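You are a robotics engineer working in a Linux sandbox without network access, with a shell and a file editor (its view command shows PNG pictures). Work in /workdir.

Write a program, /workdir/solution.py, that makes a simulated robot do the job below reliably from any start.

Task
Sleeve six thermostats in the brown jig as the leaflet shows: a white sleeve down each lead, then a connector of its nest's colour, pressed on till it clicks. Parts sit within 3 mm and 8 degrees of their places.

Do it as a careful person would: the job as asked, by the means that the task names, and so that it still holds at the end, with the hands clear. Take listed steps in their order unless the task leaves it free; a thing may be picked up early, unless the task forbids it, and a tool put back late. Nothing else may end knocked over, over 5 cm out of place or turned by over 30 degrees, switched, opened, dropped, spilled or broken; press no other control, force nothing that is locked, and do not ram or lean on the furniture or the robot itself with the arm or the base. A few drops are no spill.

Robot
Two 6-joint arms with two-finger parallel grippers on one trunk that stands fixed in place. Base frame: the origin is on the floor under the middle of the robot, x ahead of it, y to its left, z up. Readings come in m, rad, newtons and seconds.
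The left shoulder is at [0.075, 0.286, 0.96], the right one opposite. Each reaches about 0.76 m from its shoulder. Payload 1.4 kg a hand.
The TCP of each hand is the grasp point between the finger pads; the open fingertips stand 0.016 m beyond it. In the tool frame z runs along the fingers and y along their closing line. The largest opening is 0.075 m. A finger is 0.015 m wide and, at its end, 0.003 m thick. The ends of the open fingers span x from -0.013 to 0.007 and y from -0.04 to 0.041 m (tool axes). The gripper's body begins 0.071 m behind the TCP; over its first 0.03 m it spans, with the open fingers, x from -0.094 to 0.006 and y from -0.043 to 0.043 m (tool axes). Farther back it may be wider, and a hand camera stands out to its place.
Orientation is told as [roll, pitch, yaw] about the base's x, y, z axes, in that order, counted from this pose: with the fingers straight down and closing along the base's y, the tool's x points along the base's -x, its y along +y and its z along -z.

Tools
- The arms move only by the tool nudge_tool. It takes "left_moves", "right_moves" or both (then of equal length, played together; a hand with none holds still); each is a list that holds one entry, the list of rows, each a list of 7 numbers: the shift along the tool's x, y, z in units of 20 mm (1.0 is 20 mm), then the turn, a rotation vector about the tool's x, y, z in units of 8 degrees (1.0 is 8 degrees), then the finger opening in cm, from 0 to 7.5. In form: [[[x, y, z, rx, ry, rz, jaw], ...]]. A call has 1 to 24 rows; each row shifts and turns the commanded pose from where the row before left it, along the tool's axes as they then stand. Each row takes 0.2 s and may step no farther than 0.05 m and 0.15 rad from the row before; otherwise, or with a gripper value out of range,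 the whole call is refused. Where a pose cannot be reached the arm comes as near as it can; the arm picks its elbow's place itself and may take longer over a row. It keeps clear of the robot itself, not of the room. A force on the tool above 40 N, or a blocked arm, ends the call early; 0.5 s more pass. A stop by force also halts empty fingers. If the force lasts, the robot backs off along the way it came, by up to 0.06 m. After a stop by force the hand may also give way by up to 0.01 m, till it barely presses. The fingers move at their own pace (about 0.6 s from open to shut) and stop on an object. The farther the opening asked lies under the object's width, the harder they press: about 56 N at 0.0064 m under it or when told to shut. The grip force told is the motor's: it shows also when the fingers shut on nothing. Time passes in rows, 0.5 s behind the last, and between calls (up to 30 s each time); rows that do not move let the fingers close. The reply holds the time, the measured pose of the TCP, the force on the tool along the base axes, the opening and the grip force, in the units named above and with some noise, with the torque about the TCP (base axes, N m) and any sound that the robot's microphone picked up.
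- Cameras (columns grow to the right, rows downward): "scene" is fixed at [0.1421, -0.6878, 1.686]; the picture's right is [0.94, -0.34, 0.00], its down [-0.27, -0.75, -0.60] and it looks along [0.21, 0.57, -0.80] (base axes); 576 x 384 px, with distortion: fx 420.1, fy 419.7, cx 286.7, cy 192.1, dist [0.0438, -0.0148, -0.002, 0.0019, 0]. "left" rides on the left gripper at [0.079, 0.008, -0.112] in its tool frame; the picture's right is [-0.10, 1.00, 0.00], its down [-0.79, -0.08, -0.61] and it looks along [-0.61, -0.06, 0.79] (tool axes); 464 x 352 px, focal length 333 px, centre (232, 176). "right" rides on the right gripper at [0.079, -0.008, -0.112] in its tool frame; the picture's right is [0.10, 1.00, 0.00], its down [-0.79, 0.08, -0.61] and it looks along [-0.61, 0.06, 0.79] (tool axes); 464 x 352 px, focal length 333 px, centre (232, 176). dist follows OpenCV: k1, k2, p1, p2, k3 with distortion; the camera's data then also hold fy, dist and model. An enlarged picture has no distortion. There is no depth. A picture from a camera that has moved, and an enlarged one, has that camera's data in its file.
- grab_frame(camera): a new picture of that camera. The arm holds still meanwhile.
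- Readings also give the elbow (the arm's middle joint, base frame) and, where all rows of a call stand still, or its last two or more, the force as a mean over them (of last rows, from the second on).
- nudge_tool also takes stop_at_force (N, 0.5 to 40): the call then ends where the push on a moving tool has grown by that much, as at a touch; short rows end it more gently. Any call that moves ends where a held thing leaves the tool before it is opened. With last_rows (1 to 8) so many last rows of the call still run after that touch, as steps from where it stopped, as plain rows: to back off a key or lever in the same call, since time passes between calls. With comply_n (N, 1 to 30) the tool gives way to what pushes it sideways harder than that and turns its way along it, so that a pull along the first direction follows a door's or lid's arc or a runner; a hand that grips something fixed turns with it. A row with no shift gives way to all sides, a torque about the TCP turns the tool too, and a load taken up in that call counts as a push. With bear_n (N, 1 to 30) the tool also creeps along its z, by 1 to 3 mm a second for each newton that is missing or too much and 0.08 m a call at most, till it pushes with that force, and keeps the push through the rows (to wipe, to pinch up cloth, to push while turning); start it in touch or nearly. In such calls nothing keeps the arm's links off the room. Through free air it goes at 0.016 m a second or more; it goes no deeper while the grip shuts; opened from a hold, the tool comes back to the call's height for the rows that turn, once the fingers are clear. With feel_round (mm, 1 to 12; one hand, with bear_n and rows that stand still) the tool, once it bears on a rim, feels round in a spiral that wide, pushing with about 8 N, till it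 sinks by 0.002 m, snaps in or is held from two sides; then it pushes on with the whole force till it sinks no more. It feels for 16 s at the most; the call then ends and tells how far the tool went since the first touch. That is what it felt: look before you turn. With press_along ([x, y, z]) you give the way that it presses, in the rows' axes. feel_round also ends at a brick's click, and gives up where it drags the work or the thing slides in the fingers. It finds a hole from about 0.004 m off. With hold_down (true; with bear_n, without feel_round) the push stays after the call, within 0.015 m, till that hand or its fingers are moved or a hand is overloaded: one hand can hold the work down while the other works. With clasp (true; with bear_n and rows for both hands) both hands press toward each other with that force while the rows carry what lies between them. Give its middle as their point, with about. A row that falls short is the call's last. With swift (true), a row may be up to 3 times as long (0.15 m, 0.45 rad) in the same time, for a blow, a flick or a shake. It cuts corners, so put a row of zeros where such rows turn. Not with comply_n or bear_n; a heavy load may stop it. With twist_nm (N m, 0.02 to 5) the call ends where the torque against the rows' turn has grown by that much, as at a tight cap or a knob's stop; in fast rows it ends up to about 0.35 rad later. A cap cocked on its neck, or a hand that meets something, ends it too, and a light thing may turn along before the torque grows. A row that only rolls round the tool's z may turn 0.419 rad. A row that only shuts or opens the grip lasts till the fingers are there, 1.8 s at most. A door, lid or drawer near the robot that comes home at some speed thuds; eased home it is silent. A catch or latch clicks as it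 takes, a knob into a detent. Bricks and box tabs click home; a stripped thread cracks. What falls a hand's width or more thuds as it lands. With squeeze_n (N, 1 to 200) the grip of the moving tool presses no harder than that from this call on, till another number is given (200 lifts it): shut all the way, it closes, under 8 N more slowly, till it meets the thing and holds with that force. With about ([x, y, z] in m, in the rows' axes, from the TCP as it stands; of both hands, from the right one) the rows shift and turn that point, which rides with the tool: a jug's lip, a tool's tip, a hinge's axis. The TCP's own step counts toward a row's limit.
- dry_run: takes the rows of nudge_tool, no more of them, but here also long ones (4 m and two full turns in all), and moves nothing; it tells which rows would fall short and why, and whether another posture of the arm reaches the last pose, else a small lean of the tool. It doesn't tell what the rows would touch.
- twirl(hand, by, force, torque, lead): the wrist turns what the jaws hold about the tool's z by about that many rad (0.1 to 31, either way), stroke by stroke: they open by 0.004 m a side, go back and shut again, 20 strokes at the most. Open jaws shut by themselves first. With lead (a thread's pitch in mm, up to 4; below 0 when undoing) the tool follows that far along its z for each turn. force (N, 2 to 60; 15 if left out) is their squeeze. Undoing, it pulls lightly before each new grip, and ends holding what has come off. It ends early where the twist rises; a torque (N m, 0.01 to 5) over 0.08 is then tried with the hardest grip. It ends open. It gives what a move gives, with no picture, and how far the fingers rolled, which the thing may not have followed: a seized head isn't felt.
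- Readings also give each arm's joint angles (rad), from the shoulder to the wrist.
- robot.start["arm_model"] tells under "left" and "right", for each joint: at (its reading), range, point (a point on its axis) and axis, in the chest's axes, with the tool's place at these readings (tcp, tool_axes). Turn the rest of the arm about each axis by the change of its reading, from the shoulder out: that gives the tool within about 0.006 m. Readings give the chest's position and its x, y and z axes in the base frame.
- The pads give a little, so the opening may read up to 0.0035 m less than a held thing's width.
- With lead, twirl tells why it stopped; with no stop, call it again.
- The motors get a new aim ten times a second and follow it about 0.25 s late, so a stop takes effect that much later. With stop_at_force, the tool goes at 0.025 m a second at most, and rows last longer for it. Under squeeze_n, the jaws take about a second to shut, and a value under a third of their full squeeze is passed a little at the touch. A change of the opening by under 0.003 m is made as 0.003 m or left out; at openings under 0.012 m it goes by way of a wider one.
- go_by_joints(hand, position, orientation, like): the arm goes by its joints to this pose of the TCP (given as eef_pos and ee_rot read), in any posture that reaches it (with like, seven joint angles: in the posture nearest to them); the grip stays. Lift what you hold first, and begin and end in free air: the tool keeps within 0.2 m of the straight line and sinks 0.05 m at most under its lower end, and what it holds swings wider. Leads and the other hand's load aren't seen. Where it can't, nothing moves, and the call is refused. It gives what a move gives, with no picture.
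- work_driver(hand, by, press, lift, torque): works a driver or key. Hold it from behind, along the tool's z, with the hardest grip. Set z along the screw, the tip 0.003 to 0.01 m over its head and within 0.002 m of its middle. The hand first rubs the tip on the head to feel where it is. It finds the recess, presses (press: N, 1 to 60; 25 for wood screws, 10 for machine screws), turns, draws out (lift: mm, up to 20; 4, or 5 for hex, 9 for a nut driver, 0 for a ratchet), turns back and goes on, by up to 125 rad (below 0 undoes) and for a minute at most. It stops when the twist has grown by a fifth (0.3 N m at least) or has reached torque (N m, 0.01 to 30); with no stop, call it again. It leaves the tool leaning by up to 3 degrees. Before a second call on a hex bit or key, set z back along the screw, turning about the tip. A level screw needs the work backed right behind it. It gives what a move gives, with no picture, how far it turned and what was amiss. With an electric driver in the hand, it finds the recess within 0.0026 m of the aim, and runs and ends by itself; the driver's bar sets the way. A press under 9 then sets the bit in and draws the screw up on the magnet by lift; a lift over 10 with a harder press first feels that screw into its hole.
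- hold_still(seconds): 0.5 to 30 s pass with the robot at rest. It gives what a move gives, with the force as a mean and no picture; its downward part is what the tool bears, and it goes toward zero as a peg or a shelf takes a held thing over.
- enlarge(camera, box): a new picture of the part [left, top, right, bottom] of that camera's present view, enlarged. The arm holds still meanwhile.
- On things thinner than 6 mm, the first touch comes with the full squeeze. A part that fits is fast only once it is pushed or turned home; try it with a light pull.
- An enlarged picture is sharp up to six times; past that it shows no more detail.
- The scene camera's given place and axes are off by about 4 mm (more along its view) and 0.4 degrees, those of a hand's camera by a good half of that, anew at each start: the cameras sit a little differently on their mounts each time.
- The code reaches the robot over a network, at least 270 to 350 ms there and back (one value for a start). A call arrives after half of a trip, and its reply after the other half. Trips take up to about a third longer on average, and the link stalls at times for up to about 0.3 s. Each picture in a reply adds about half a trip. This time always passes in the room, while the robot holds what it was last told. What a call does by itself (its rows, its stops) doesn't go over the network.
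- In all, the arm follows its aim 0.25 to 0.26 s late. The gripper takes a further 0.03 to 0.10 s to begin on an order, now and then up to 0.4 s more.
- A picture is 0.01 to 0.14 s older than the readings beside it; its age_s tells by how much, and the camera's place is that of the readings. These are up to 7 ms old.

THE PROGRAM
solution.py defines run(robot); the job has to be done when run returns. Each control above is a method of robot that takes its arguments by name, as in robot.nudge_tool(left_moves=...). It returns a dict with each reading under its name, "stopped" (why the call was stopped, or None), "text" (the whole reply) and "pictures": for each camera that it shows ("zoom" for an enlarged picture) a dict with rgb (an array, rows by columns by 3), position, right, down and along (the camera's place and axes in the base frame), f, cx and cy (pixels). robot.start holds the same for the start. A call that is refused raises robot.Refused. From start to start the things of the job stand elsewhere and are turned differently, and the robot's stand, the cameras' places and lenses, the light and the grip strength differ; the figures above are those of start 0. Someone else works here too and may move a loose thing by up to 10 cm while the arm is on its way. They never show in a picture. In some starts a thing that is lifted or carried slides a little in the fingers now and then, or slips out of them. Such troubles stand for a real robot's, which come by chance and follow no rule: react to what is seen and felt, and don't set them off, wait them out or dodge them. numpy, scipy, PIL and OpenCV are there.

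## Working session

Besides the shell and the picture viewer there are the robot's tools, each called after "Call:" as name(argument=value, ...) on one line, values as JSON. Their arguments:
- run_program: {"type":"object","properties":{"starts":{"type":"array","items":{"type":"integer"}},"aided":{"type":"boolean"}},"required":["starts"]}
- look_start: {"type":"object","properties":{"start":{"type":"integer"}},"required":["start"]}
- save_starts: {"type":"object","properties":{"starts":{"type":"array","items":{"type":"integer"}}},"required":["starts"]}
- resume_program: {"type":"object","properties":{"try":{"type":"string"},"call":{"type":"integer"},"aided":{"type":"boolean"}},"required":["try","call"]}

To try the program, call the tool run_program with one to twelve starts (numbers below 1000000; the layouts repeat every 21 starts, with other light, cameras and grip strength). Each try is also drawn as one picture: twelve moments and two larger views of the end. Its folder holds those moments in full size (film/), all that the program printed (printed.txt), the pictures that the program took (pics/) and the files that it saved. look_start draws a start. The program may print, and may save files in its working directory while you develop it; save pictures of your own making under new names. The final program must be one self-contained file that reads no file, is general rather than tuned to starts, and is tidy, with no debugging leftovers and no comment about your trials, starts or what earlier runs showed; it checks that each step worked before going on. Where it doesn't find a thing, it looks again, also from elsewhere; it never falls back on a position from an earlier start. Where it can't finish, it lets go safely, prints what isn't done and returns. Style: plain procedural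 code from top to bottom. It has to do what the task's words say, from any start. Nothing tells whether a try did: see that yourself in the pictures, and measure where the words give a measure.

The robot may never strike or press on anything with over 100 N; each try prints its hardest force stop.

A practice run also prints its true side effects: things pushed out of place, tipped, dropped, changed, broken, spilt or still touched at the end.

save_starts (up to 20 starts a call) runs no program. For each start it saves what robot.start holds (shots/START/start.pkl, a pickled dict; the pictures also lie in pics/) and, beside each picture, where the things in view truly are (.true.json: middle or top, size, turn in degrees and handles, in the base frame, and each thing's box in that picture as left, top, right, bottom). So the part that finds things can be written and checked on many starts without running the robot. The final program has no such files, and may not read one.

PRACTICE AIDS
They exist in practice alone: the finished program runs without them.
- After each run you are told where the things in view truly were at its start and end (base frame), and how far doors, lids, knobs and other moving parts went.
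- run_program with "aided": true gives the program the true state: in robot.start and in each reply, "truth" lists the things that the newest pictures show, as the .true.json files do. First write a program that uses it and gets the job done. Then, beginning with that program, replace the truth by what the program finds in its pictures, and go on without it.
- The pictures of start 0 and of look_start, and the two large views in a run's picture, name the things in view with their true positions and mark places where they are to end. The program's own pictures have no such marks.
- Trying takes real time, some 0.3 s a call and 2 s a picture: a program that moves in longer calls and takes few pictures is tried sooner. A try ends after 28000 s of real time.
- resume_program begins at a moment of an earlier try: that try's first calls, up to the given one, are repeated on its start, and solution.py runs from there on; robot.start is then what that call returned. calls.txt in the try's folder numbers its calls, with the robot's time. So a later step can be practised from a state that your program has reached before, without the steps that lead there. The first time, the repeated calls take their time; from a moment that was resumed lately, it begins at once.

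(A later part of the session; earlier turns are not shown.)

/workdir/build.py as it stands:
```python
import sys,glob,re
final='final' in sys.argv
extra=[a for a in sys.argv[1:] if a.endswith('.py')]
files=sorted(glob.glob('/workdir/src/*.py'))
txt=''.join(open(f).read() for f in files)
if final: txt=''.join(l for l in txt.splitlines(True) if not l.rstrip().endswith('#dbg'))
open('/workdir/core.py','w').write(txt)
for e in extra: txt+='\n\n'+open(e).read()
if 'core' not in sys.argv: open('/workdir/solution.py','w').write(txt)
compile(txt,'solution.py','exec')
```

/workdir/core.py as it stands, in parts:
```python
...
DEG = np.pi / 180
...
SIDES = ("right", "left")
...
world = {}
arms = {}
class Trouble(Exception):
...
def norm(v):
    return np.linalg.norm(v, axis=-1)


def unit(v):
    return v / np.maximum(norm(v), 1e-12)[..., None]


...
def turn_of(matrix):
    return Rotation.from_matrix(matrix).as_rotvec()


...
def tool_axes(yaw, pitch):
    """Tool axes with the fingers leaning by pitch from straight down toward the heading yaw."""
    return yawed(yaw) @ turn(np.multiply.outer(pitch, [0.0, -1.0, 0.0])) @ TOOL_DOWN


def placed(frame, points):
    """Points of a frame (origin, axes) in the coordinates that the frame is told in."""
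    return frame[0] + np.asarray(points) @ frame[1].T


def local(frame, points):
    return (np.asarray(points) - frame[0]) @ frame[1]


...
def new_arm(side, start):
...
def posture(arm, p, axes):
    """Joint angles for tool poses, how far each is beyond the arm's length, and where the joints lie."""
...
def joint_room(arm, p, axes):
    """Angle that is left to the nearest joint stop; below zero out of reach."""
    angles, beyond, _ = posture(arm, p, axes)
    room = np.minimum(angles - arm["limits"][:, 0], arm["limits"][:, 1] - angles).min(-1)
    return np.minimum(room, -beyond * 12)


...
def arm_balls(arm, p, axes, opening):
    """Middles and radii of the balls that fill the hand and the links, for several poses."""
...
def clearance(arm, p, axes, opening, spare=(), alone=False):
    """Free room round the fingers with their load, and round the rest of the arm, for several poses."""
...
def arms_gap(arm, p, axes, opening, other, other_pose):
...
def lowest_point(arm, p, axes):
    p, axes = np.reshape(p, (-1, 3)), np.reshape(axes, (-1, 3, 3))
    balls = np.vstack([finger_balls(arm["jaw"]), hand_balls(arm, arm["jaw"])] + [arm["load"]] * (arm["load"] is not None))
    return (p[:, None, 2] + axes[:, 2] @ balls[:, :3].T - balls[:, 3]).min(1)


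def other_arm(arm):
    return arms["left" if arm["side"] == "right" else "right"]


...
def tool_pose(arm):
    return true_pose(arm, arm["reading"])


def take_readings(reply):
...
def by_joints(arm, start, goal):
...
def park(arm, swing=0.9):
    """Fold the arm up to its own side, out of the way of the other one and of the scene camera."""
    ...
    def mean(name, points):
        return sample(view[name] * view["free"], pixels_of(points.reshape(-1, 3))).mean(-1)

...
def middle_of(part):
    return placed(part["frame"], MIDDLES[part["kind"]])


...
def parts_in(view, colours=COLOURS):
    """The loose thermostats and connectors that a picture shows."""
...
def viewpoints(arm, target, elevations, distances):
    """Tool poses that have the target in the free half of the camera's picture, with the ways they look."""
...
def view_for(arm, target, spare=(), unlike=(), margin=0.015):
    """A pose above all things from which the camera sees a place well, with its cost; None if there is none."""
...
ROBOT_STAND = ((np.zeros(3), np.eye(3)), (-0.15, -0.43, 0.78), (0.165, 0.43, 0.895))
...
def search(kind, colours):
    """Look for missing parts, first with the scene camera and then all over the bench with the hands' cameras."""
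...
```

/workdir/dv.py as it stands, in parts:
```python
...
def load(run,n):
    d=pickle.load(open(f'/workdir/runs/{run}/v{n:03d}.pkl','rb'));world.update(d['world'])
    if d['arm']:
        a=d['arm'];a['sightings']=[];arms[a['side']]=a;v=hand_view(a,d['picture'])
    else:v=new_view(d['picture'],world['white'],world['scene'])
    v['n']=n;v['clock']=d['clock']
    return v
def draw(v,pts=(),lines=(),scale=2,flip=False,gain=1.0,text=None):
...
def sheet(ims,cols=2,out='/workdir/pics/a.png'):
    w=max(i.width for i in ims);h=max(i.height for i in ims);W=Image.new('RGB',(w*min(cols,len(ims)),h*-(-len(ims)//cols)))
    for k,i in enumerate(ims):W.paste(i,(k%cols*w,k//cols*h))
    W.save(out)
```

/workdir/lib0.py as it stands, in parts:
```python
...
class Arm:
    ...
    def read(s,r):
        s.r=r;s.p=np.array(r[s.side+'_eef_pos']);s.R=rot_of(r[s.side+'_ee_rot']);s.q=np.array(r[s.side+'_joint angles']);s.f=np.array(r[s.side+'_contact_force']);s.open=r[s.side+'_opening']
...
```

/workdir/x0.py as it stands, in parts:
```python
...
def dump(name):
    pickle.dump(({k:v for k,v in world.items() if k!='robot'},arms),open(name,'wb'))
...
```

```bash
cd /workdir && tail -12 runs/026_start5/log.txt; tail -12 runs/026_start6/log.txt; grep -v "   lower\|   lead\|  either" runs/026_start0/log.txt | cut -c1-200
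```

```text
  File "solution.py", line 1199, in go_and_look
    update_parts(view)
    ~~~~~~~~~~~~^^^^^^
  File "solution.py", line 1155, in update_parts
    found = parts_in(view)
  File "solution.py", line 1142, in parts_in
    found += explain(alone, pixels.mean(0), colour, norm(pixels - pixels.mean(0)).max() / scale)
             ~~~~~~~^^^^^^^^^^^^^^^^^^^^^^^^^^^^^^^^^^^^^^^^^^^^^^^^^^^^^^^^^^^^^^^^^^^^^^^^^^^^
  File "solution.py", line 1112, in explain
    lead = lead_shows(view, options["thermostat"])
                            ~~~~~~~^^^^^^^^^^^^^^
KeyError: 'thermostat'
                         ~~~~~~~~^^^^^^^^^^^^^^^^^^^^^^^^^
  File "solution.py", line 2243, in run
    true_up(arm)
    ~~~~~~~^^^^^
  File "solution.py", line 2064, in true_up
    view = go_and_look(arm, target, (), sights, 0.025 if arm["sightings"] else 0.06)
  File "solution.py", line 1195, in go_and_look
    travel(arm, *choice[1])
    ~~~~~~^^^^^^^^^^^^^^^^^
  File "solution.py", line 461, in travel
    raise Trouble("no free way for the %s arm" % arm["side"])
<run_path>.Trouble: no free way for the left arm
   4.8 mount right [-0.32 -2.15  2.82] [-0.01  0.08  0.01 -0.08]
  14.5 mount left [ 2.53 -1.28  0.21] [-0.   -0.04  0.    0.03]
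  19.4 jig [486.31   8.02   1.09] 0.99 [1.   0.96 1.   1.   1.   1.  ]
  19.4 holder [  29.92 -255.86    6.  ] 0.94
  19.4 leaflet [206.64 109.54 -14.  ] -1.93
  32.4 true up right 16 True (np.int64(323), np.int64(331))
  36.6 true up right 17 True (np.int64(338), np.int64(356))
  41.5 true up right 18 True (np.int64(184), np.int64(187))
  54.2 true up left 19 True (np.int64(302), np.int64(310))
  58.4 true up left 20 True (np.int64(325), np.int64(327))
  62.9 gone thermostat yellow [639.43 188.34 747.  ]
  62.9 true up left 21 True (np.int64(338), np.int64(356))
  70.5 CHECKPOINT ready
  83.2 examined connector red [477.28 -51.19 759.54] 166.86 0.32 0.94
  98.9 gone connector blue [ 536.09 -309.16  764.5 ]
 103.6 examined connector red [477.8  -50.71 758.99] 166.89 0.32 0.93
 108.2 examined connector yellow [361.85  31.68 744.5 ] 59.07 0.0 0.98
 112.9 examined connector yellow [613.64   9.69 744.5 ] 19.98 0.0 0.96
 129.1 examined connector yellow [615.68   7.99 744.5 ] 20.39 0.0 0.96
 129.1 TAKE connector yellow right cost 1.97 pitch 40.0 grip [-12.76   0.     7.14] 20.0
 136.9   line up 36 [-1.21 -1.29  0.  ] 0.81
 147.5   touch 2.33
 148.7   line up 37 [-1.91 -1.59  0.  ] 0.65
 152.9   line up 38 [0.2  1.75 0.  ] 0.61
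 158.3 shut connector 8.0
 161.0 ASIDE connector [ 371.49 -162.11  744.5 ]
 184.8 examined connector blue [627.52 -49.9  744.5 ] 39.39 0.0 0.96
 189.5 examined connector blue [629.52 -50.5  744.5 ] 39.42 0.0 0.97
 189.5 TAKE connector blue right cost 1.29 pitch 40.0 grip [-12.76  -0.     7.14] 20.0
 197.8   line up 44 [-1.39  1.91  0.  ] 0.76
 208.2   touch 1.84
 209.4   line up 45 [-3.5  -0.96  0.  ] 0.65
 213.6   line up 46 [ 0.54 -0.85  0.  ] 0.65
 219.0 shut connector 8.0
 221.7 ASIDE connector [296.39 -70.84 744.5 ]
 246.5 examined thermostat yellow [553.34 -94.29 747.  ] 49.42 1.0 0.92
 246.5 TAKE thermostat yellow right cost 5.37 pitch 25.0 grip [ 0.  0. 32.] 22.4
 256.1   line up 50 [-1.04  1.06  0.  ] 0.9
 262.2 shut thermostat 1.0
 275.1    TEXT nudge_tool ['left hand out of reach, approached as far as the arm can: row 21 (row 21: the arm would meet the other arm; short by 0.004 m and 0.0 rad)']
 282.0    TEXT nudge_tool ['left hand out of reach, approached as far as the arm can: row 1 (row 1: the arm would meet the other arm; short by 0.004 m and 0.0 rad)']
 283.0    TEXT nudge_tool ['left hand out of reach, approached as far as the arm can: row 1 (row 1: the arm would meet the other arm; short by 0.007 m and 0.017 rad)']
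 284.0    TEXT nudge_tool ['left hand out of reach, approached as far as the arm can: row 1 (row 1: the arm would meet the other arm; short by 0.007 m and 0.017 rad)']
 285.0 off goal left [-15.38 -14.39  -2.5 ] [ 0.05 -0.49 -1.86]
 285.0 TROUBLE in fit: the left arm did not get to its goal
 287.4    TEXT nudge_tool ['left hand out of reach, approached as far as the arm can: row 1 (row 1: the arm would meet the other arm; short by 0.007 m and 0.017 rad)']
 288.5    TEXT nudge_tool ['left hand out of reach, approached as far as the arm can: row 1 (row 1: the arm would meet the other arm; short by 0.006 m and 0.017 rad)']
 289.6    TEXT nudge_tool ['left hand out of reach, approached as far as the arm can: row 1 (row 1: the arm would meet the other arm; short by 0.007 m and 0.017 rad)']
 290.6    TEXT nudge_tool ['left hand out of reach, approached as far as the arm can: row 1 (row 1: the arm would meet the other arm; short by 0.007 m and 0.017 rad)']
 291.7 off goal left [-14.4  -13.09  -2.46] [ 0.2  -0.53 -1.79]
 291.7   thermostat [52, 53] [True, True] [-1.53  2.02  1.13] [ 0.35 -0.1  -1.27] 0.85
 299.2   thermostat [54, 55] [True, True] [-0.25 -0.27  0.15] [-0.27  0.41 -0.19] 0.86
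 325.9   thermostat [56, 57] [True, True] [-0.53  0.3  -0.02] [2.11 0.01 0.17] 0.88
 325.9 seated? [ 0.42 -0.08  0.68] [2.71 0.17 1.69]
 343.6 examined thermostat yellow [388.62 -74.14 747.  ] -95.51 1.0 0.88
 357.5 gone connector yellow [ 371.49 -152.11  744.5 ]
 357.5 examined thermostat yellow [388.38 -74.89 747.  ] -93.85 1.0 0.9
 357.5 TAKE thermostat yellow left cost 0.08 pitch 25.0 grip [ 0.  0. 32.] 22.4
 366.1   line up 62 [ 2.07 -0.99  0.  ] 0.92
 370.9 shut thermostat 0.8
 387.9   thermostat [64, 65] [True, True] [-1.58 -0.28  1.21] [2.07 0.6  1.3 ] 0.82
 395.5   thermostat [66, 67] [True, True] [ 0.24  0.46 -0.43] [ 0.49 -0.06  0.5 ] 0.81
 415.4   thermostat [68, 69] [True, True] [0.04 0.03 0.04] [0.98 0.04 1.5 ] 0.82
 415.4 seated? [0.25 0.41 0.55] [ 1.33 -0.23  1.73]
 425.9 examined thermostat yellow [387.68 219.88 747.  ] 1.59 1.0 0.93
 425.9 TAKE thermostat yellow left cost 1.26 pitch 17.5 grip [ 0.  0. 32.] 22.4
 433.2   line up 72 [ 1.6  -0.34  0.  ] 0.91
 438.0 shut thermostat 0.8
 449.6    TEXT nudge_tool ['right hand out of reach, approached as far as the arm can: row 12 (row 12: the arm would meet the other arm; short by 0.004 m and 0.035 rad)']
 452.9    TEXT nudge_tool ['right hand out of reach, approached as far as the arm can: row 1 (row 1: the arm would meet the other arm; short by 0.005 m and 0.052 rad)']
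 453.9    TEXT nudge_tool ['right hand out of reach, approached as far as the arm can: row 1 (row 1: the arm would meet the other arm; short by 0.004 m and 0.052 rad)']
 454.9    TEXT nudge_tool ['right hand out of reach, approached as far as the arm can: row 1 (row 1: the arm would meet the other arm; short by 0.004 m and 0.052 rad)']
 455.9 off goal right [-1.26  3.87  0.58] [ 0.64 -1.08 -2.39]
 455.9   thermostat [74, 75] [True, True] [0.61 1.71 2.02] [ 1.43 -0.84 -3.35] 0.65
 463.5   thermostat [76, 77] [True, True] [-1.57  0.11  0.8 ] [4.34 0.6  5.3 ] 0.7
 471.5   thermostat [78, 79] [True, True] [ 0.96 -0.74 -1.27] [-4.51 -0.57 -5.59] 0.65
 490.3   thermostat [80, 81] [True, True] [-1.04  0.4   1.5 ] [5.78 0.05 6.68] 0.68
 490.3 seated? [-1.15  0.45  2.22] [5.87 0.15 6.52]
 490.3 TROUBLE in fit: the thermostat did not go into its nest
 498.1   thermostat [82, 83] [True, True] [ 1.83 -0.99 -1.41] [-6.41 -1.03 -9.24] 0.64
 506.2   thermostat [84, 85] [True, True] [-1.58  0.38  1.19] [3.36 1.44 7.26] 0.73
 514.2   thermostat [86, 87] [True, True] [ 0.92 -0.38 -1.07] [-2.85 -0.5  -4.41] 0.64
 542.4   thermostat [88, 89] [True, True] [-0.15  0.1   0.25] [ 0.77 -0.16  0.77] 0.65
 542.4 seated? [0.83 3.14 7.48] [ 0.66  0.16 -1.36]
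 542.4 TROUBLE in fit: the thermostat did not go into its nest
 560.4   thermostat [90, 91] [True, True] [-0.01  0.09  0.63] [-0.27  1.13 -1.03] 0.65
 579.0   thermostat [92, 93] [True, True] [-1.34 -0.6   1.  ] [1.56 1.23 2.59] 0.75
 579.0 seated? [-1.47 -0.23  2.48] [1.64 1.34 2.58]
 579.0 TROUBLE in fit: the thermostat did not go into its nest
 587.4   thermostat [94, 95] [True, True] [ 1.08  0.85 -1.21] [-0.32 -2.91  0.22] 0.61
 594.9   thermostat [96, 97] [True, True] [ 0.8  -0.46  0.23] [-1.46 -0.35 -2.96] 0.65
 614.4   thermostat [98, 99] [True, True] [-0.73 -0.04  0.13] [2.77 0.22 5.35] 0.6
 614.4 seated? [-0.51  0.27  3.18] [2.7  0.22 5.13]
 614.4 TROUBLE in fit: the thermostat did not go into its nest
 623.7   thermostat [100, 101] [True, True] [ 0.16  0.42 -0.7 ] [-2.75 -0.01 -4.81] 0.66
 643.3   thermostat [102, 103] [True, True] [-0.97  0.23  1.01] [ 4.62 -0.02  7.43] 0.65
 643.3 seated? [-1.44  0.66  1.81] [ 4.96 -0.45  7.44]
 643.3 TROUBLE in fit: the thermostat did not go into its nest
 648.0 TROUBLE: the thermostat did not go into its nest
Trying again: the thermostat did not go into its nest
 671.4 examined connector yellow [558.59 209.91 744.5 ] -50.89 -0.0 0.74
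 684.1 examined thermostat yellow [324.43 105.69 747.  ] -106.56 1.0 0.9
 684.1 TAKE thermostat yellow left cost 1.26 pitch 17.5 grip [ 0.  0. 32.] 22.4
 691.8   line up 108 [-0.31  0.44  0.  ] 0.87
 696.9 shut thermostat 0.8
 713.5   thermostat [110, 111] [True, True] [ 0.35 -1.04  0.54] [ 0.07 -0.48 -3.22] 0.72
 721.7   thermostat [112, 113] [True, True] [ 0.38  0.71 -0.03] [0.57 0.45 0.66] 0.76
 743.6   thermostat [114, 115] [True, True] [-0.39  0.16  0.57] [ 0.89 -0.14 -0.03] 0.73
 743.6 seated? [0.02 0.53 0.88] [ 0.67 -0.44  0.22]
 756.0 examined thermostat yellow [638.79 187.94 747.  ] -151.36 1.0 0.89
 756.0 TAKE thermostat yellow left cost 4.28 pitch 32.5 grip [ 0.  0. 32.] 22.4
 764.3   line up 118 [-1.79 -0.9   0.  ] 0.86
 770.4 shut thermostat 0.8
 795.3   thermostat [120, 121] [True, True] [-1.36 -0.78  0.16] [ 2.49 -6.52 -6.96] 0.7
 803.2   thermostat [122, 123] [True, True] [0.43 0.72 0.34] [-0.59  3.81  4.34] 0.8
 824.4   thermostat [124, 125] [True, True] [-0.44 -0.87  0.37] [0.09 1.06 0.79] 0.86
 824.4 seated? [0.11 0.07 1.08] [0.28 0.2  0.52]
 836.0 examined thermostat yellow [285.5  165.14 747.  ] 100.76 1.0 0.93
 845.9 examined thermostat yellow [283.31 168.35 747.  ] 102.7 1.0 0.91
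 845.9 TAKE thermostat yellow right cost 7.5 pitch 17.5 grip [ 0.  0. 32.] 22.4
 853.2   line up 130 [-1.3   1.93  0.  ] 0.88
 859.2 shut thermostat 0.8
 874.4    TEXT nudge_tool ['stops so far: 1', 'stopped in row 23 (left hand): the arm was blocked (arm near the other arm); the commanded pose is now the measured one']
 880.0 STOPPED left stopped in row 23 (left hand): the arm was blocked (arm near the other arm); the commanded pose is now the measured one [ 1.4 -3.4  2. ]
 880.0 TROUBLE in fit: the left arm was stopped on its way
 880.0    TEXT nudge_tool ['stops so far: 1']
 881.2    TEXT nudge_tool ['stops so far: 1']
 882.5    TEXT nudge_tool ['left hand out of reach, approached as far as the arm can: row 1 (row 1: the arm would meet the other arm; short by 0.005 m and 0.0 rad)', 'stops so far: 1']
 883.5    TEXT nudge_tool ['left hand out of reach, approached as far as the arm can: row 1 (row 1: the arm would meet the other arm; short by 0.007 m and 0.017 rad)', 'stops so far: 1']
 884.5    TEXT nudge_tool ['left hand out of reach, approached as far as the arm can: row 1 (row 1: the arm would meet the other arm; short by 0.007 m and 0.017 rad)', 'stops so far: 1']
 885.5    TEXT nudge_tool ['left hand out of reach, approached as far as the arm can: row 1 (row 1: the arm would meet the other arm; short by 0.007 m and 0.017 rad)', 'stops so far: 1']
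 886.6 off goal left [-14.34 -15.16  -0.69] [ 0.08 -0.7  -1.52]
 886.6 TROUBLE in fit: the left arm did not get to its goal
 886.6    TEXT nudge_tool ['stops so far: 1']
 887.8    TEXT nudge_tool ['stops so far: 1']
 889.0    TEXT nudge_tool ['stops so far: 1']
 894.5 TROUBLE in fit: no second camera can see the nest
 894.5    TEXT nudge_tool ['stops so far: 1']
 895.7    TEXT nudge_tool ['stops so far: 1']
 897.0 TROUBLE in fit: no second camera can see the nest
 897.0    TEXT nudge_tool ['stops so far: 1']
 898.2    TEXT nudge_tool ['stops so far: 1']
 899.5 TROUBLE in fit: no second camera can see the nest
 899.5    TEXT nudge_tool ['stops so far: 1']
 900.8 TROUBLE: no second camera can see the nest
Trying again: no second camera can see the nest
 900.8    TEXT nudge_tool ['stops so far: 1']
 907.1    TEXT nudge_tool ['stops so far: 1']
 908.7    TEXT nudge_tool ['stops so far: 1']
 911.5    TEXT nudge_tool ['stops so far: 1']
 912.7    TEXT nudge_tool ['stops so far: 1']
 914.0    TEXT nudge_tool ['stops so far: 1']
 915.2    TEXT nudge_tool ['stops so far: 1']
 916.4    TEXT nudge_tool ['stops so far: 1']
 917.6    TEXT nudge_tool ['stops so far: 1']
 918.8    TEXT nudge_tool ['stops so far: 1']
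 920.0    TEXT nudge_tool ['stops so far: 1']
 921.7    TEXT nudge_tool ['stops so far: 1']
 924.1    TEXT nudge_tool ['stops so far: 1']
 930.3    TEXT nudge_tool ['stops so far: 1']
 933.1    TEXT nudge_tool ['stops so far: 1']
 937.3 examined thermostat yellow [265.03 158.05 747.  ] 27.73 1.0 0.93
 937.3    TEXT nudge_tool ['stops so far: 1']
 943.3    TEXT nudge_tool ['stops so far: 1']
 949.4    TEXT nudge_tool ['stops so far: 1']
 951.8 examined thermostat yellow [264.65 159.8  747.  ] 27.98 1.0 0.93
 951.8 TAKE thermostat yellow right cost 6.08 pitch 25.0 grip [ 0.  0. 32.] 22.4
 951.8    TEXT nudge_tool ['stops so far: 1']
 957.3    TEXT nudge_tool ['stops so far: 1']
 959.9   line up 136 [-0.29  0.46  0.  ] 0.89
 959.9    TEXT nudge_tool ['stops so far: 1']
 962.2    TEXT nudge_tool ['stops so far: 1']
 963.4    TEXT nudge_tool ['stops so far: 1']
 964.6    TEXT nudge_tool ['stops so far: 1']
 965.8 shut thermostat 1.0
 965.8    TEXT nudge_tool ['stops so far: 1']
 968.8    TEXT nudge_tool ['stops so far: 1']
 974.6    TEXT nudge_tool ['stops so far: 1']
 975.8    TEXT nudge_tool ['stops so far: 1']
 977.0    TEXT nudge_tool ['stops so far: 1']
 979.6    TEXT nudge_tool ['stops so far: 1']
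 980.8    TEXT nudge_tool ['stops so far: 1']
 986.1   thermostat [138, 139] [True, True] [-2.76 -0.5   1.59] [ 0.14 -0.78 -0.88] 0.83
 986.1    TEXT nudge_tool ['stops so far: 1']
 990.1    TEXT nudge_tool ['stops so far: 1']
 991.3    TEXT nudge_tool ['stops so far: 1']
 992.5    TEXT nudge_tool ['stops so far: 1']
 993.8   thermostat [140, 141] [True, True] [0.13 0.39 0.17] [-0.35 -0.24 -0.94] 0.83
 993.8    TEXT nudge_tool ['stops so far: 1']
 998.0    TEXT nudge_tool ['stops so far: 1']
 999.2    TEXT nudge_tool ['stops so far: 1']
1000.4    TEXT nudge_tool ['stops so far: 1']
1001.6    TEXT nudge_tool ['stops so far: 1']
1002.9    TEXT nudge_tool ['stops so far: 1']
1004.1    TEXT nudge_tool ['stops so far: 1']
1005.3    TEXT nudge_tool ['stops so far: 1']
1006.5    TEXT nudge_tool ['stops so far: 1']
1007.7    TEXT nudge_tool ['stops so far: 1']
1008.9    TEXT nudge_tool ['stops so far: 1']
1010.1    TEXT nudge_tool ['stops so far: 1']
1015.6    TEXT nudge_tool ['stops so far: 1']
1016.8    TEXT nudge_tool ['stops so far: 1']
1018.0    TEXT nudge_tool ['stops so far: 1']
1019.2    TEXT nudge_tool ['stops so far: 1']
1020.4    TEXT nudge_tool ['stops so far: 1']
1021.6   thermostat [142, 143] [True, True] [-0.2  -0.61  0.33] [ 1.4  -0.03  0.92] 0.81
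1021.6 seated? [0.4  0.32 1.05] [ 1.46 -0.11  0.92]
1021.6    TEXT nudge_tool ['stops so far: 1']
1025.9    TEXT nudge_tool ['stops so far: 1']
1028.5    TEXT nudge_tool ['stops so far: 1']
1032.5 examined connector yellow [ 383.19 -148.21  744.5 ] 68.4 0.0 0.98
1032.5    TEXT nudge_tool ['stops so far: 1']
1038.6    TEXT nudge_tool ['stops so far: 1']
1043.7 gone connector red [ 584.64 -299.72  764.5 ]
1043.7    TEXT nudge_tool ['stops so far: 1']
1053.6    TEXT nudge_tool ['stops so far: 1']
1054.7    TEXT nudge_tool ['stops so far: 1']
1058.5    TEXT nudge_tool ['stops so far: 1']
1063.7    TEXT nudge_tool ['stops so far: 1']
Traceback (most recent call last):
  File "solution.py", line 2332, in guarded
    try:f()
        ~^^
  File "solution.py", line 2341, in <lambda>
    guarded(robot,lambda:real_run(Wrap(robot,robot.start)))
                         ~~~~~~~~^^^^^^^^^^^^^^^^^^^^^^^^^
  File "solution.py", line 2246, in run
    work_through(kind)
    ~~~~~~~~~~~~^^^^^^
  File "solution.py", line 2231, in work_through
    if not fit_next(kind) and not search(kind, [world["colours"][nest] for nest in nests]):
                                  ~~~~~~^^^^^^^^^^^^^^^^^^^^^^^^^^^^^^^^^^^^^^^^^^^^^^^^^^
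  File "solution.py", line 2219, in search
    go_and_look(arms[min(choices)[1]], target)
    ~~~~~~~~~~~^^^^^^^^^^^^^^^^^^^^^^^^^^^^^^^
  File "solution.py", line 1199, in go_and_look
    update_parts(view)
    ~~~~~~~~~~~~^^^^^^
  File "solution.py", line 1155, in update_parts
    found = parts_in(view)
  File "solution.py", line 1142, in parts_in
    found += explain(alone, pixels.mean(0), colour, norm(pixels - pixels.mean(0)).max() / scale)
             ~~~~~~~^^^^^^^^^^^^^^^^^^^^^^^^^^^^^^^^^^^^^^^^^^^^^^^^^^^^^^^^^^^^^^^^^^^^^^^^^^^^
  File "solution.py", line 1108, in explain
    part = options["connector"]
           ~~~~~~~^^^^^^^^^^^^^
KeyError: 'connector'
```

```bash
cd /workdir && cat dv.py sh.py && python3 sh.py 026_start0 4 0.8 74-81
```

```text
exec(open('/workdir/core.py').read())
from PIL import Image,ImageDraw
np.set_printoptions(linewidth=250,suppress=True,precision=2)
def load(run,n):
    d=pickle.load(open(f'/workdir/runs/{run}/v{n:03d}.pkl','rb'));world.update(d['world'])
    if d['arm']:
        a=d['arm'];a['sightings']=[];arms[a['side']]=a;v=hand_view(a,d['picture'])
    else:v=new_view(d['picture'],world['white'],world['scene'])
    v['n']=n;v['clock']=d['clock']
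    return v
def draw(v,pts=(),lines=(),scale=2,flip=False,gain=1.0,text=None):
    im=Image.fromarray(np.clip(v['rgb']*gain,0,255).astype(np.uint8));im=im.resize((int(im.width*scale),int(im.height*scale)),Image.BICUBIC);d=ImageDraw.Draw(im)
    for P,c in pts:
        P=np.asarray(P);px=project(v,P) if P.shape[-1]==3 else P
        for u,w in (px.reshape(-1,2)+0.5)*scale-0.5:d.ellipse([u-1.2,w-1.2,u+1.2,w+1.2],fill=c)
    for P,c in lines:
        P=np.asarray(P);px=project(v,P) if P.shape[-1]==3 else P
        d.line([tuple(q) for q in (px+0.5)*scale-0.5],fill=c)
    if flip:im=im.rotate(180)
    ImageDraw.Draw(im).text((3,3),str(text if text is not None else v.get('n','')),fill=(255,255,0))
    return im
def sheet(ims,cols=2,out='/workdir/pics/a.png'):
    w=max(i.width for i in ims);h=max(i.height for i in ims);W=Image.new('RGB',(w*min(cols,len(ims)),h*-(-len(ims)//cols)))
    for k,i in enumerate(ims):W.paste(i,(k%cols*w,k//cols*h))
    W.save(out)
import sys
exec(open('/workdir/dv.py').read())
run=sys.argv[1];cols=int(sys.argv[2]);sc=float(sys.argv[3])
import glob
if '_' not in run: run=glob.glob(f'/workdir/runs/{run}_*')[0].split('/')[-1]
ims=[]
for n in sys.argv[4:]:
    a,b=(n.split('-')+[n])[:2]
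    for k in range(int(a),int(b)+1):
        try:v=load(run,k)
        except FileNotFoundError:continue
        ims.append(draw(v,scale=sc*464/v['rgb'].shape[1],flip=bool(v['arm']),text='%d %s t=%.0f'%(k,v['arm']['side'] if v['arm'] else 'scene',v['clock'])))
sheet(ims,cols)
```

View /workdir/pics/a.png

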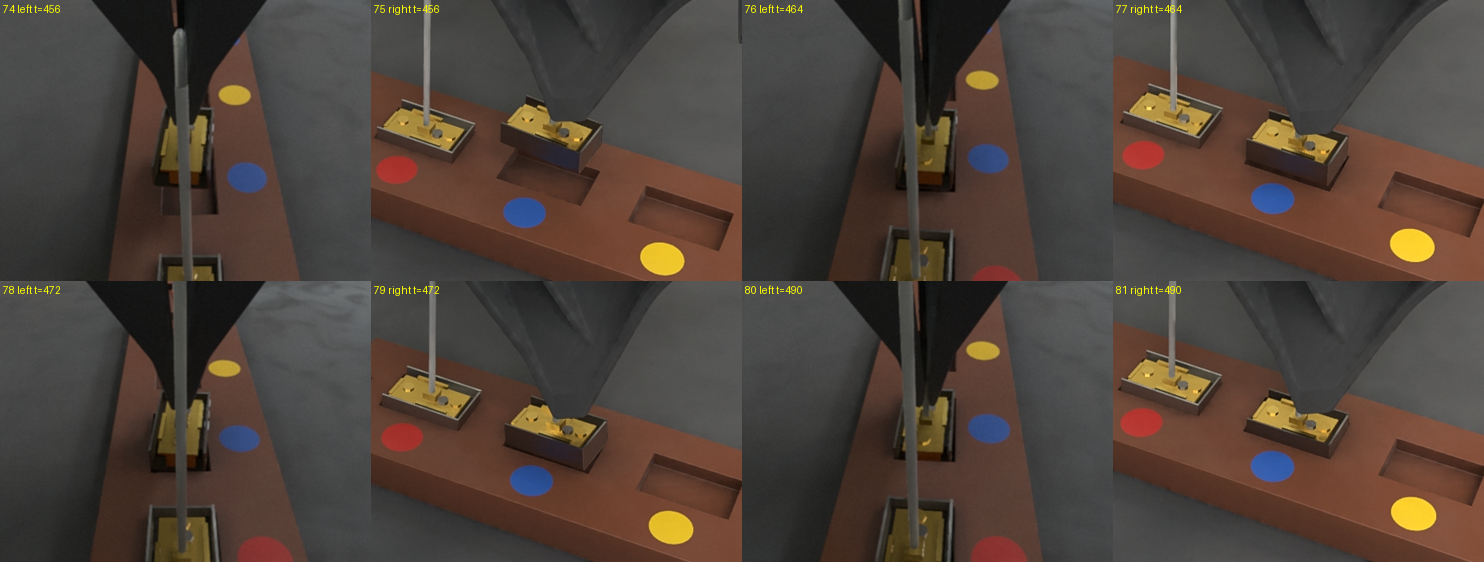

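```bash
cd /workdir && cat > c1.py <<'E'
exec(open('/workdir/dv.py').read())
def balls(which, at, turned, jaw):
    middles, radii = arm_balls(which, at[None], turned[None], jaw)
    return middles[0],radii
for n in (52,74,138,64,110,120):
    load('026_start0',n);load('026_start0',n+1)
    a,b=arms['left'],arms['right']
    A,ra=balls(a,*a['reading'],a['jaw']);B,rb=balls(b,*b['reading'],b['jaw'])
    D=norm(A[:,None]-B)-ra[:,None]-rb
    i,j=np.unravel_index(D.argmin(),D.shape)
    print(n,'gap',arms_gap(a,*tool_pose(a),a['jaw'],b,tool_pose(b))*1000,D.min()*1000,i-len(A),j-len(B),local(a['reading'],A[i])*1000,local(b['reading'],B[j])*1000,'tcp d',norm(a['reading'][0]-b['reading'][0])*1000)
    print('   L',a['reading'][0]*1000,posture(a,*a['reading'])[0]/DEG,' R',b['reading'][0]*1000,posture(b,*b['reading'])[0]/DEG)
E
python3 c1.py; grep -n "true up\|no free" runs/026_start6/log.txt; grep -i -m3 "dry_run" -A3 runs/*/calls.txt | head -5; grep -l dry_run *.py
```

```text
52 gap [44.01] 39.34060411771077 -31 -3 [-89. -37. -60.] [-127.15 -169.61 -283.  ] tcp d 343.31594777988386
   L [ 246.9  -32.1 1027.1] [-63.39  13.29  65.62  81.45  16.84 -45.18]  R [ 485.1 -112.5  793.3] [ 27.55  52.64  56.77  73.27 -24.72  99.6 ]
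74 gap [34.5] 31.700193439502463 -4 -30 [ -23.42 -113.93 -299.07] [-89.  37. -60.] tcp d 272.37241049709866
   L [487.   62.9 798.5] [-27.35  50.8   58.88  58.86 -17.5   58.59]  R [288.6  13.3 978.4] [ 56.96  13.48  76.71  68.65 -15.8   35.71]
138 gap [41.39] 35.84863789550405 -31 -6 [-89. -37. -60.] [ -48.21  -11.25 -239.31] tcp d 204.80358883574283
   L [414.6 107.3 936.4] [-24.87  15.45  84.56  56.13 -17.2   34.3 ]  R [483.1 -20.2 791.5] [34.88 47.62 68.66 38.31 -9.41 20.33]
64 gap [91.26] 89.52355801684348 -6 -30 [ -51.7    13.29 -238.68] [-89.  37. -60.] tcp d 266.993370704218
   L [484.9 115.  798.1] [-25.09  39.25  81.69  35.96  11.98 -30.34]  R [443.3 -77.1 978.8] [ 27.17  26.16  59.54  74.04  18.71 -45.65]
110 gap [38.08] 36.035091405021035 -4 -30 [ -83.52 -119.05 -276.26] [-89.  37. -60.] tcp d 274.92524438472367
   L [485.8  64.  795.3] [-26.88  54.08  53.22  69.77 -20.77  88.96]  R [287.8  14.5 979.5] [ 57.5   12.79  77.55  67.95 -17.15  38.52]
120 gap [35.31] 31.235346655373583 -8 -30 [ -66.05  -44.82 -166.25] [-89.  37. -60.] tcp d 204.85721856942212
   L [479.8  17.6 793.3] [-38.82  51.9   59.82  53.6   27.99 -63.75]  R [ 494.2 -155.   902.7] [ 10.91  35.92  62.79  71.68  35.04 -77.01]
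6:  34.2 true up right 16 True (np.int64(266), np.int64(266))
7:  39.3 true up right 17 True (np.int64(201), np.int64(201))
8:  47.3 true up right 18 True (np.int64(190), np.int64(190))
9:  60.1 true up left 19 True (np.int64(337), np.int64(356))
26:    raise Trouble("no free way for the %s arm" % arm["side"])
27:<run_path>.Trouble: no free way for the left arm
runs/004_start5/calls.txt:53 58.9 s dry_run
runs/004_start5/calls.txt-54 60.1 s go_by_joints
```

```bash
cd /workdir && cat > e7.py <<'E'
def rows_to(a,poses):
    rows=[];at=a['aim']
    for p,R in poses:
        rows.append([*local(at,p)/0.02,*turn_of(at[1].T@R)/(8*DEG),5.0]);at=(p,R)
    return [np.array(rows,float).tolist()]
def run(robot):
    np.set_printoptions(linewidth=250,suppress=True,precision=2)
    world.update(robot=robot,boxes=[ROBOT_STAND],parts=[])
    for side in SIDES: arms[side]=new_arm(side,robot.start)
    take_readings(robot.start)
    for a in arms.values():a['jaw']=0.05;park(a,0.3);a['aim']=a['reading']
    rng=np.random.default_rng(int(robot.start['left_eef_pos'][0]*1e4));out=[]
    while len(out)<250:
        a=arms[SIDES[rng.integers(2)]];b=other_arm(a)
        T=np.array([rng.uniform(0.3,0.5),rng.uniform(-0.25,0.25),rng.uniform(0.79,0.9)])
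        R=tool_axes(rng.uniform(-2.5,2.5),rng.uniform(0,1.3))
        if joint_room(a,T,R)<0.1:continue
        p,ax,*_=viewpoints(b,T,(5,12,20,30,40,50),(0.2,0.25,0.3,0.36,0.43,0.5))
        ok=np.flatnonzero((joint_room(b,p,ax)>0.1)&(lowest_point(b,p,ax)>0.78))
        if not len(ok):continue
        ok=ok[clearance(b,p[ok],ax[ok],0.05,alone=True)[1]>0.02]
        if not len(ok):continue
        g=arms_gap(b,p[ok],ax[ok],0.05,a,(T,R));k=np.flatnonzero((g>0.005)&(g<0.075))
        if not len(k):continue
        k=rng.choice(k);W=(p[ok[k]],ax[ok[k]])
        wa=[by_joints(a,a['aim'],(T,R)),by_joints(b,b['aim'],W)]
        wa=[[w[int(round(t*(len(w)-1)))] for t in np.linspace(0.15,1,7)] for w in wa]
        try:r=robot.dry_run(**{a['side']+'_moves':rows_to(a,wa[0]+[wa[0][-1]]*7),b['side']+'_moves':rows_to(b,[b['aim']]*7+wa[1])})
        except robot.Refused as e:print('ref',e);continue
        out.append(dict(side=a['side'],A=(T,R),B=W,way=wa,gap=g[k],text=r['text']))
    pickle.dump((out,arms),open('dry.pkl','wb'))
E
python3 build.py e7.py
```

```text
(no output)
```

Call:
run_program(starts=[0,6])

```text
start 0: the program ran to its end; ended at 90 s after 252 calls; force stops 0; side effects: none; picture: runs/027_start0/film.png
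truly, at the start (base frame, m): stiff-lead thermostat middle [0.552, -0.102, 0.787], turned 48.0 degrees; short sleeve middle [0.537, -0.213, 0.777], turned -90.0 degrees; stiff-lead thermostat middle [0.636, 0.177, 0.787], turned -151.0 degrees; short sleeve middle [0.537, -0.255, 0.777], turned -90.0 degrees; stiff-lead thermostat middle [0.387, -0.083, 0.787], turned -96.0 degrees; short sleeve middle [0.537, -0.297, 0.777], turned -90.0 degrees; stiff-lead thermostat middle [0.323, 0.098, 0.787], turned -108.0 degrees; short sleeve middle [0.581, -0.213, 0.777], turned -90.0 degrees; stiff-lead thermostat middle [0.283, 0.157, 0.787], turned 101.0 degrees; short sleeve middle [0.581, -0.255, 0.777], turned -90.0 degrees; stiff-lead thermostat middle [0.387, 0.212, 0.787], turned 1.0 degrees; short sleeve middle [0.581, -0.297, 0.777], turned -90.0 degrees; red connector middle [0.637, -0.335, 0.745], turned 13.0 degrees; blue connector middle [0.629, -0.055, 0.745], turned 39.0 degrees; yellow connector middle [0.362, 0.027, 0.745], turned 59.0 degrees; blue connector middle [0.556, -0.348, 0.745], turned -8.0 degrees
truly, at the end (base frame, m): stiff-lead thermostat middle [0.552, -0.102, 0.787], turned 48.0 degrees; short sleeve middle [0.537, -0.213, 0.777], turned -90.0 degrees; stiff-lead thermostat middle [0.636, 0.177, 0.787], turned -151.0 degrees; short sleeve middle [0.537, -0.255, 0.777], turned -90.0 degrees; stiff-lead thermostat middle [0.387, -0.083, 0.787], turned -96.0 degrees; short sleeve middle [0.537, -0.297, 0.777], turned -90.0 degrees; stiff-lead thermostat middle [0.323, 0.098, 0.787], turned -108.0 degrees; short sleeve middle [0.581, -0.213, 0.777], turned -90.0 degrees; stiff-lead thermostat middle [0.283, 0.157, 0.787], turned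 101.0 degrees; short sleeve middle [0.581, -0.255, 0.777], turned -90.0 degrees; stiff-lead thermostat middle [0.387, 0.212, 0.787], turned 1.0 degrees; short sleeve middle [0.581, -0.297, 0.777], turned -90.0 degrees; red connector middle [0.637, -0.335, 0.745], turned 13.0 degrees; blue connector middle [0.629, -0.055, 0.745], turned 39.0 degrees; yellow connector middle [0.362, 0.027, 0.745], turned 59.0 degrees; blue connector middle [0.556, -0.348, 0.745], turned -8.0 degrees

start 6: the program ran to its end; ended at 104 s after 252 calls; force stops 0; side effects: none; picture: runs/027_start6/film.png
truly, at the start (base frame, m): stiff-lead thermostat middle [0.722, -0.36, 0.787], turned -72.0 degrees; short sleeve middle [0.229, -0.601, 0.777], turned -135.0 degrees; stiff-lead thermostat middle [0.48, -0.465, 0.787], turned -39.0 degrees; short sleeve middle [0.199, -0.631, 0.777], turned -135.0 degrees; stiff-lead thermostat middle [0.461, -0.006, 0.787], turned -2.0 degrees; short sleeve middle [0.17, -0.66, 0.777], turned -135.0 degrees; stiff-lead thermostat middle [0.277, -0.161, 0.787], turned 94.0 degrees; short sleeve middle [0.26, -0.632, 0.777], turned -135.0 degrees; stiff-lead thermostat middle [0.356, -0.482, 0.787], turned 49.0 degrees; short sleeve middle [0.231, -0.662, 0.777], turned -135.0 degrees; stiff-lead thermostat middle [0.659, -0.355, 0.787], turned 50.0 degrees; short sleeve middle [0.201, -0.692, 0.777], turned -135.0 degrees; red connector middle [0.206, -0.394, 0.745], turned -166.0 degrees; blue connector middle [0.283, -0.599, 0.744], turned 59.0 degrees; yellow connector middle [0.224, -0.743, 0.745], turned -46.0 degrees; blue connector middle [0.079, -0.554, 0.745], turned -60.0 degrees
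truly, at the end (base frame, m): stiff-lead thermostat middle [0.722, -0.36, 0.787], turned -72.0 degrees; short sleeve middle [0.229, -0.601, 0.777], turned -135.0 degrees; stiff-lead thermostat middle [0.48, -0.465, 0.787], turned -39.0 degrees; short sleeve middle [0.199, -0.631, 0.777], turned -135.0 degrees; stiff-lead thermostat middle [0.461, -0.006, 0.787], turned -2.0 degrees; short sleeve middle [0.17, -0.66, 0.777], turned -135.0 degrees; stiff-lead thermostat middle [0.277, -0.161, 0.787], turned 94.0 degrees; short sleeve middle [0.26, -0.632, 0.777], turned -135.0 degrees; stiff-lead thermostat middle [0.356, -0.482, 0.787], turned 49.0 degrees; short sleeve middle [0.231, -0.662, 0.777], turned -135.0 degrees; stiff-lead thermostat middle [0.659, -0.355, 0.787], turned 50.0 degrees; short sleeve middle [0.201, -0.692, 0.777], turned -135.0 degrees; red connector middle [0.206, -0.394, 0.745], turned -166.0 degrees; blue connector middle [0.283, -0.599, 0.744], turned 59.0 degrees; red connector middle [0.313, -0.371, 0.745], turned -154.0 degrees; sleeving leaflet middle [0.556, -0.634, 0.873], turned -139.0 degrees
```

```bash
cd /workdir && cat > c2.py <<'E'
exec(open('/workdir/dv.py').read())
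import re,collections
D=[]
for s in (0,6):
    out,A=pickle.load(open(f'runs/027_start{s}/dry.pkl','rb'));D+=out
arms.update(A)
C=collections.Counter(re.sub(r'[-\d.]+','#',d['text'])[:260] for d in D)
for k,v in C.most_common(4):print(v,repr(k))
G=np.array([d['gap'] for d in D])*1000;bad=np.array(['other arm' in d['text'] for d in D])
for lo in range(5,75,5):
    k=(G>=lo)&(G<lo+5);print(lo,k.sum(),bad[k].sum(),end=' | ')
print([d['text'][:500] for d in D if d['gap']>0.06 and 'other arm' in d['text']][:2])
E
python3 c2.py
```

```text
471 'every row is in reach'
5 'left hand would fall short: row # (row #: the arm would meet the other arm; short by # m and # rad; another posture of the arm reaches the last pose)'
4 'right hand would fall short: row #, # (row #: the arm would meet the other arm; short by # m and # rad; another posture of the arm reaches the last pose)'
3 'right hand would fall short: row # (row #: the arm would meet the other arm; short by # m and # rad; another posture of the arm reaches the last pose)'
5 50 3 | 10 44 6 | 15 36 4 | 20 33 2 | 25 34 1 | 30 36 3 | 35 33 1 | 40 40 1 | 45 40 2 | 50 25 0 | 55 43 0 | 60 30 0 | 65 32 0 | 70 24 0 | []
```

```bash
cd /workdir && cat >> c2.py <<'E'
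def balls(which, at, turned, jaw):
    middles, radii = arm_balls(which, at[None], turned[None], jaw)
    return middles[0],radii
rows=[]
for d in D:
    a=arms[d['side']];b=other_arm(a)
    A,ra=balls(a,*d['A'],.05);B,rb=balls(b,*d['B'],.05)
    DD=norm(A[:,None]-B)-ra[:,None]-rb
    i,j=np.unravel_index(DD.argmin(),DD.shape)
    m=re.search(r'row ([\d, ]+) \(.*?short by ([\d.]+) m and ([\d.]+)',d['text'])
    if 'other arm' in d['text'] and '14' in m.group(1):print('%.0f'%(d['gap']*1000),i-len(A),j-len(B),m.groups(),local(d['A'],A[i]).round(3)*1000,local(d['B'],B[j]).round(3)*1000)
E
python3 c2.py | tail -n +6 | cut -c1-150
```

```text
32 -4 -8 ('14', '0.022', '0.035') [-121.  -47. -337.] [ -50.   50. -166.]
42 -5 -30 ('9, 10, 11, 12, 13, 14', '0.021', '0.017') [   6.  -14. -276.] [-89.  37. -60.]
28 -3 -8 ('13, 14', '0.038', '0.035') [-122.  176. -292.] [ -86.   27. -166.]
12 -5 -30 ('8, 9, 10, 11, 12, 13, 14', '0.025', '0.035') [-106.   59. -217.] [-89.  37. -60.]
35 -5 -30 ('13, 14', '0.018', '0.035') [-124.   56. -252.] [-89.  37. -60.]
8 -6 -30 ('13, 14', '0.006', '0.0') [ -87.    0. -226.] [-89.  37. -60.]
49 -6 -30 ('10, 11, 12, 13, 14', '0.005', '0.017') [ -77.   24. -228.] [-89.  37. -60.]
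21 -4 -30 ('14', '0.04', '0.035') [ -17. -108. -303.] [-89.  37. -60.]
17 -6 -30 ('9, 10, 11, 12, 13, 14', '0.006', '0.0') [ -44.   -2. -240.] [-89.  37. -60.]
14 -2 -8 ('14', '0.038', '0.052') [ 157.  131. -318.] [ -88.  -24. -166.]
16 -3 -8 ('14', '0.021', '0.017') [ -97.  184. -236.] [ -70.  -42. -166.]
7 -4 -8 ('13, 14', '0.011', '0.017') [ -91.  117. -275.] [ -82.   33. -166.]
14 -5 -30 ('12, 13, 14', '0.02', '0.035') [ -28.  -61. -252.] [-89.  37. -60.]
32 -1 -8 ('13, 14', '0.052', '0.052') [-142. -248. -246.] [ -53.   49. -166.]
12 -2 -31 ('14', '0.067', '0.087') [-244. -204. -249.] [-89. -37. -60.]
15 -6 -30 ('12, 13, 14', '0.027', '0.035') [ -99.   19. -212.] [-89.  37. -60.]
7 -3 -8 ('13, 14', '0.061', '0.087') [   5.  154. -345.] [ -47.  -50. -166.]
46 -5 -30 ('10, 11, 12, 13, 14', '0.005', '0.0') [ -96.   57. -246.] [-89.  37. -60.]
12 -5 -32 ('14', '0.034', '0.052') [ -76.   67. -281.] [-68.  37. -60.]
24 -2 -8 ('12, 13, 14', '0.061', '0.07') [-112.  227. -330.] [ -33.   49. -166.]
```

```bash
cd /workdir && cat >> c2.py <<'E'
print('----')
for infl,corner in ((0,0),(0.02,0),(0.03,0),(0.04,0),(0.02,0.02),(0.015,0.025),(0.01,0.03)):
    g=[];bad=[]
    for d in D:
        a=arms[d['side']];b=other_arm(a)
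        A,ra=balls(a,*d['A'],.05);B,rb=balls(b,*d['B'],.05)
        for r in (ra,rb):r[-6:]+=infl;r[[-31,-30,-8]]+=corner
        g.append((norm(A[:,None]-B)-ra[:,None]-rb).min())
        m=re.search(r'row ([\d, ]+) \(.*?short by ([\d.]+) m and ([\d.]+)',d['text']);bad.append('other arm' in d['text'] and '14' in m.group(1))
    g=np.array(g)*1000;bad=np.array(bad);t=max(g[bad].max(),15);print(infl,corner,np.sort(g[bad])[-5:],(g>t).mean())
E
python3 c2.py | sed -n '/----/,$p'
cat > c3.py <<'E'
exec(open('/workdir/dv.py').read())
w,a=pickle.load(open('runs/026_start6/end.pkl','rb'));world.update(w);arms.update(a)
arm=arms['left'];print(tool_pose(arm)[0]*1000,posture(arm,*tool_pose(arm))[0]/DEG,arms['right']['parked'],posture(arms['right'],*tool_pose(arms['right']))[0]/DEG)
v=load('026_start6',19);arms.update(a)
t=placed(world['jig'],(0,0.06,0));c=view_for(arm,t,(),[unit(world['jig'][0]-v['pose'][0])],0.025);print(c[0],c[1][0]*1000,posture(arm,*c[1])[0]/DEG,arms_gap(arm,*c[1],.075,arms['right'],tool_pose(arms['right'])))
E
python3 c3.py
```

```text
----
0 0 [32.47 34.83 42.01 49.36 79.53] 0.108
0.02 0 [12.47 14.83 22.01 29.36 59.53] 0.228
0.03 0 [ 2.47  4.83 12.01 19.36 49.53] 0.324
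0.04 0 [-7.53 -5.17  0.51  9.36 39.53] 0.386
0.02 0.02 [-7.53 -5.17  2.01  9.36 39.53] 0.11
0.015 0.025 [-7.53 -5.17  2.01  9.36 39.53] 0.082
0.01 0.03 [-7.53 -5.17  2.01  7.45 34.28] 0.064
[ 291.55 -169.34  939.68] [-62.65  34.39  59.43  51.11  -5.93   9.52] 0.9 [-51.35 -28.7  108.93  69.06  -0.19   1.24]
5.321261199072367 [ 163.81 -237.63  942.89] [-84.37  54.39  22.4   80.27  28.54 -48.46] [0.]
```

```bash
cd /workdir && cat > c4.py <<'E'
exec(open('/workdir/dv.py').read())
load('026_start0',103);load('026_start0',102)
ims=[]
for n in (104,105,21,59):
    v=load('026_start0',n)
    P=parts_in(v,['yellow'])
    print(n,[(p['kind'],(middle_of(p)*1000).round(),round(p['tone'],2),round(p.get('lead',0),2)) for p in P])
    ims.append(draw(v,scale=0.8,flip=True))
sheet(ims,4)
E
python3 c4.py; sed -n '/^ 299.2/,/^ 325.9/p' runs/026_start0/log.txt | grep lower | cut -c1-90
```

```text
104 [('thermostat', array([556., 212., 747.]), np.float64(0.43), np.float64(0.82)), ('thermostat', array([637., 190., 747.]), np.float64(0.4), np.float64(0.73))]
105 [('connector', array([557., 211., 744.]), np.float64(0.5), 0)]
21 [('connector', array([368.,  29., 744.]), np.float64(0.9), 0), ('thermostat', array([397., -79., 747.]), np.float64(0.37), np.float64(0.88)), ('connector', array([ 463., -111.,  758.]), np.float64(0.69), 0), ('thermostat', array([621.,   9., 747.]), np.float64(0.42), np.float64(0.15))]
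59 [('thermostat', array([389., -74., 747.]), np.float64(0.45), np.float64(0.82))]
 308.4    lower [-0.41 -1.12  6.74] -0.94 [ 4.4  2.6 -0.6]
 309.6    lower [ 0.25 -0.84  7.13] 0.96 [-2.8 -1.6  0.4]
 310.8    lower [ 0.92 -0.52  5.8 ] 1.16 [1.5 0.1 1.6]
 312.0    lower [ 0.46 -0.7   4.61] 1.46 [2.8 1.2 1.1]
 313.2    lower [ 0.46 -0.7   4.51] 2.86 [1.9 1.  1.2]
 314.4    lower [ 0.46 -0.7   4.51] 4.36 [1.7 1.1 1.6]
 321.1    lower [0.32 0.03 0.94] 2.36 [ 1.7  1.7 -1.1]
 322.3    lower [ 0.76 -0.06  0.62] 3.56 [ 2.   1.5 -0.1]
 323.5    lower [ 0.46 -0.29 -0.05] 4.36 [-5.9 -3.8  1. ]
 324.7    lower [ 0.63 -0.23 -0.05] 5.86 [1.1 1.4 4.4]
```

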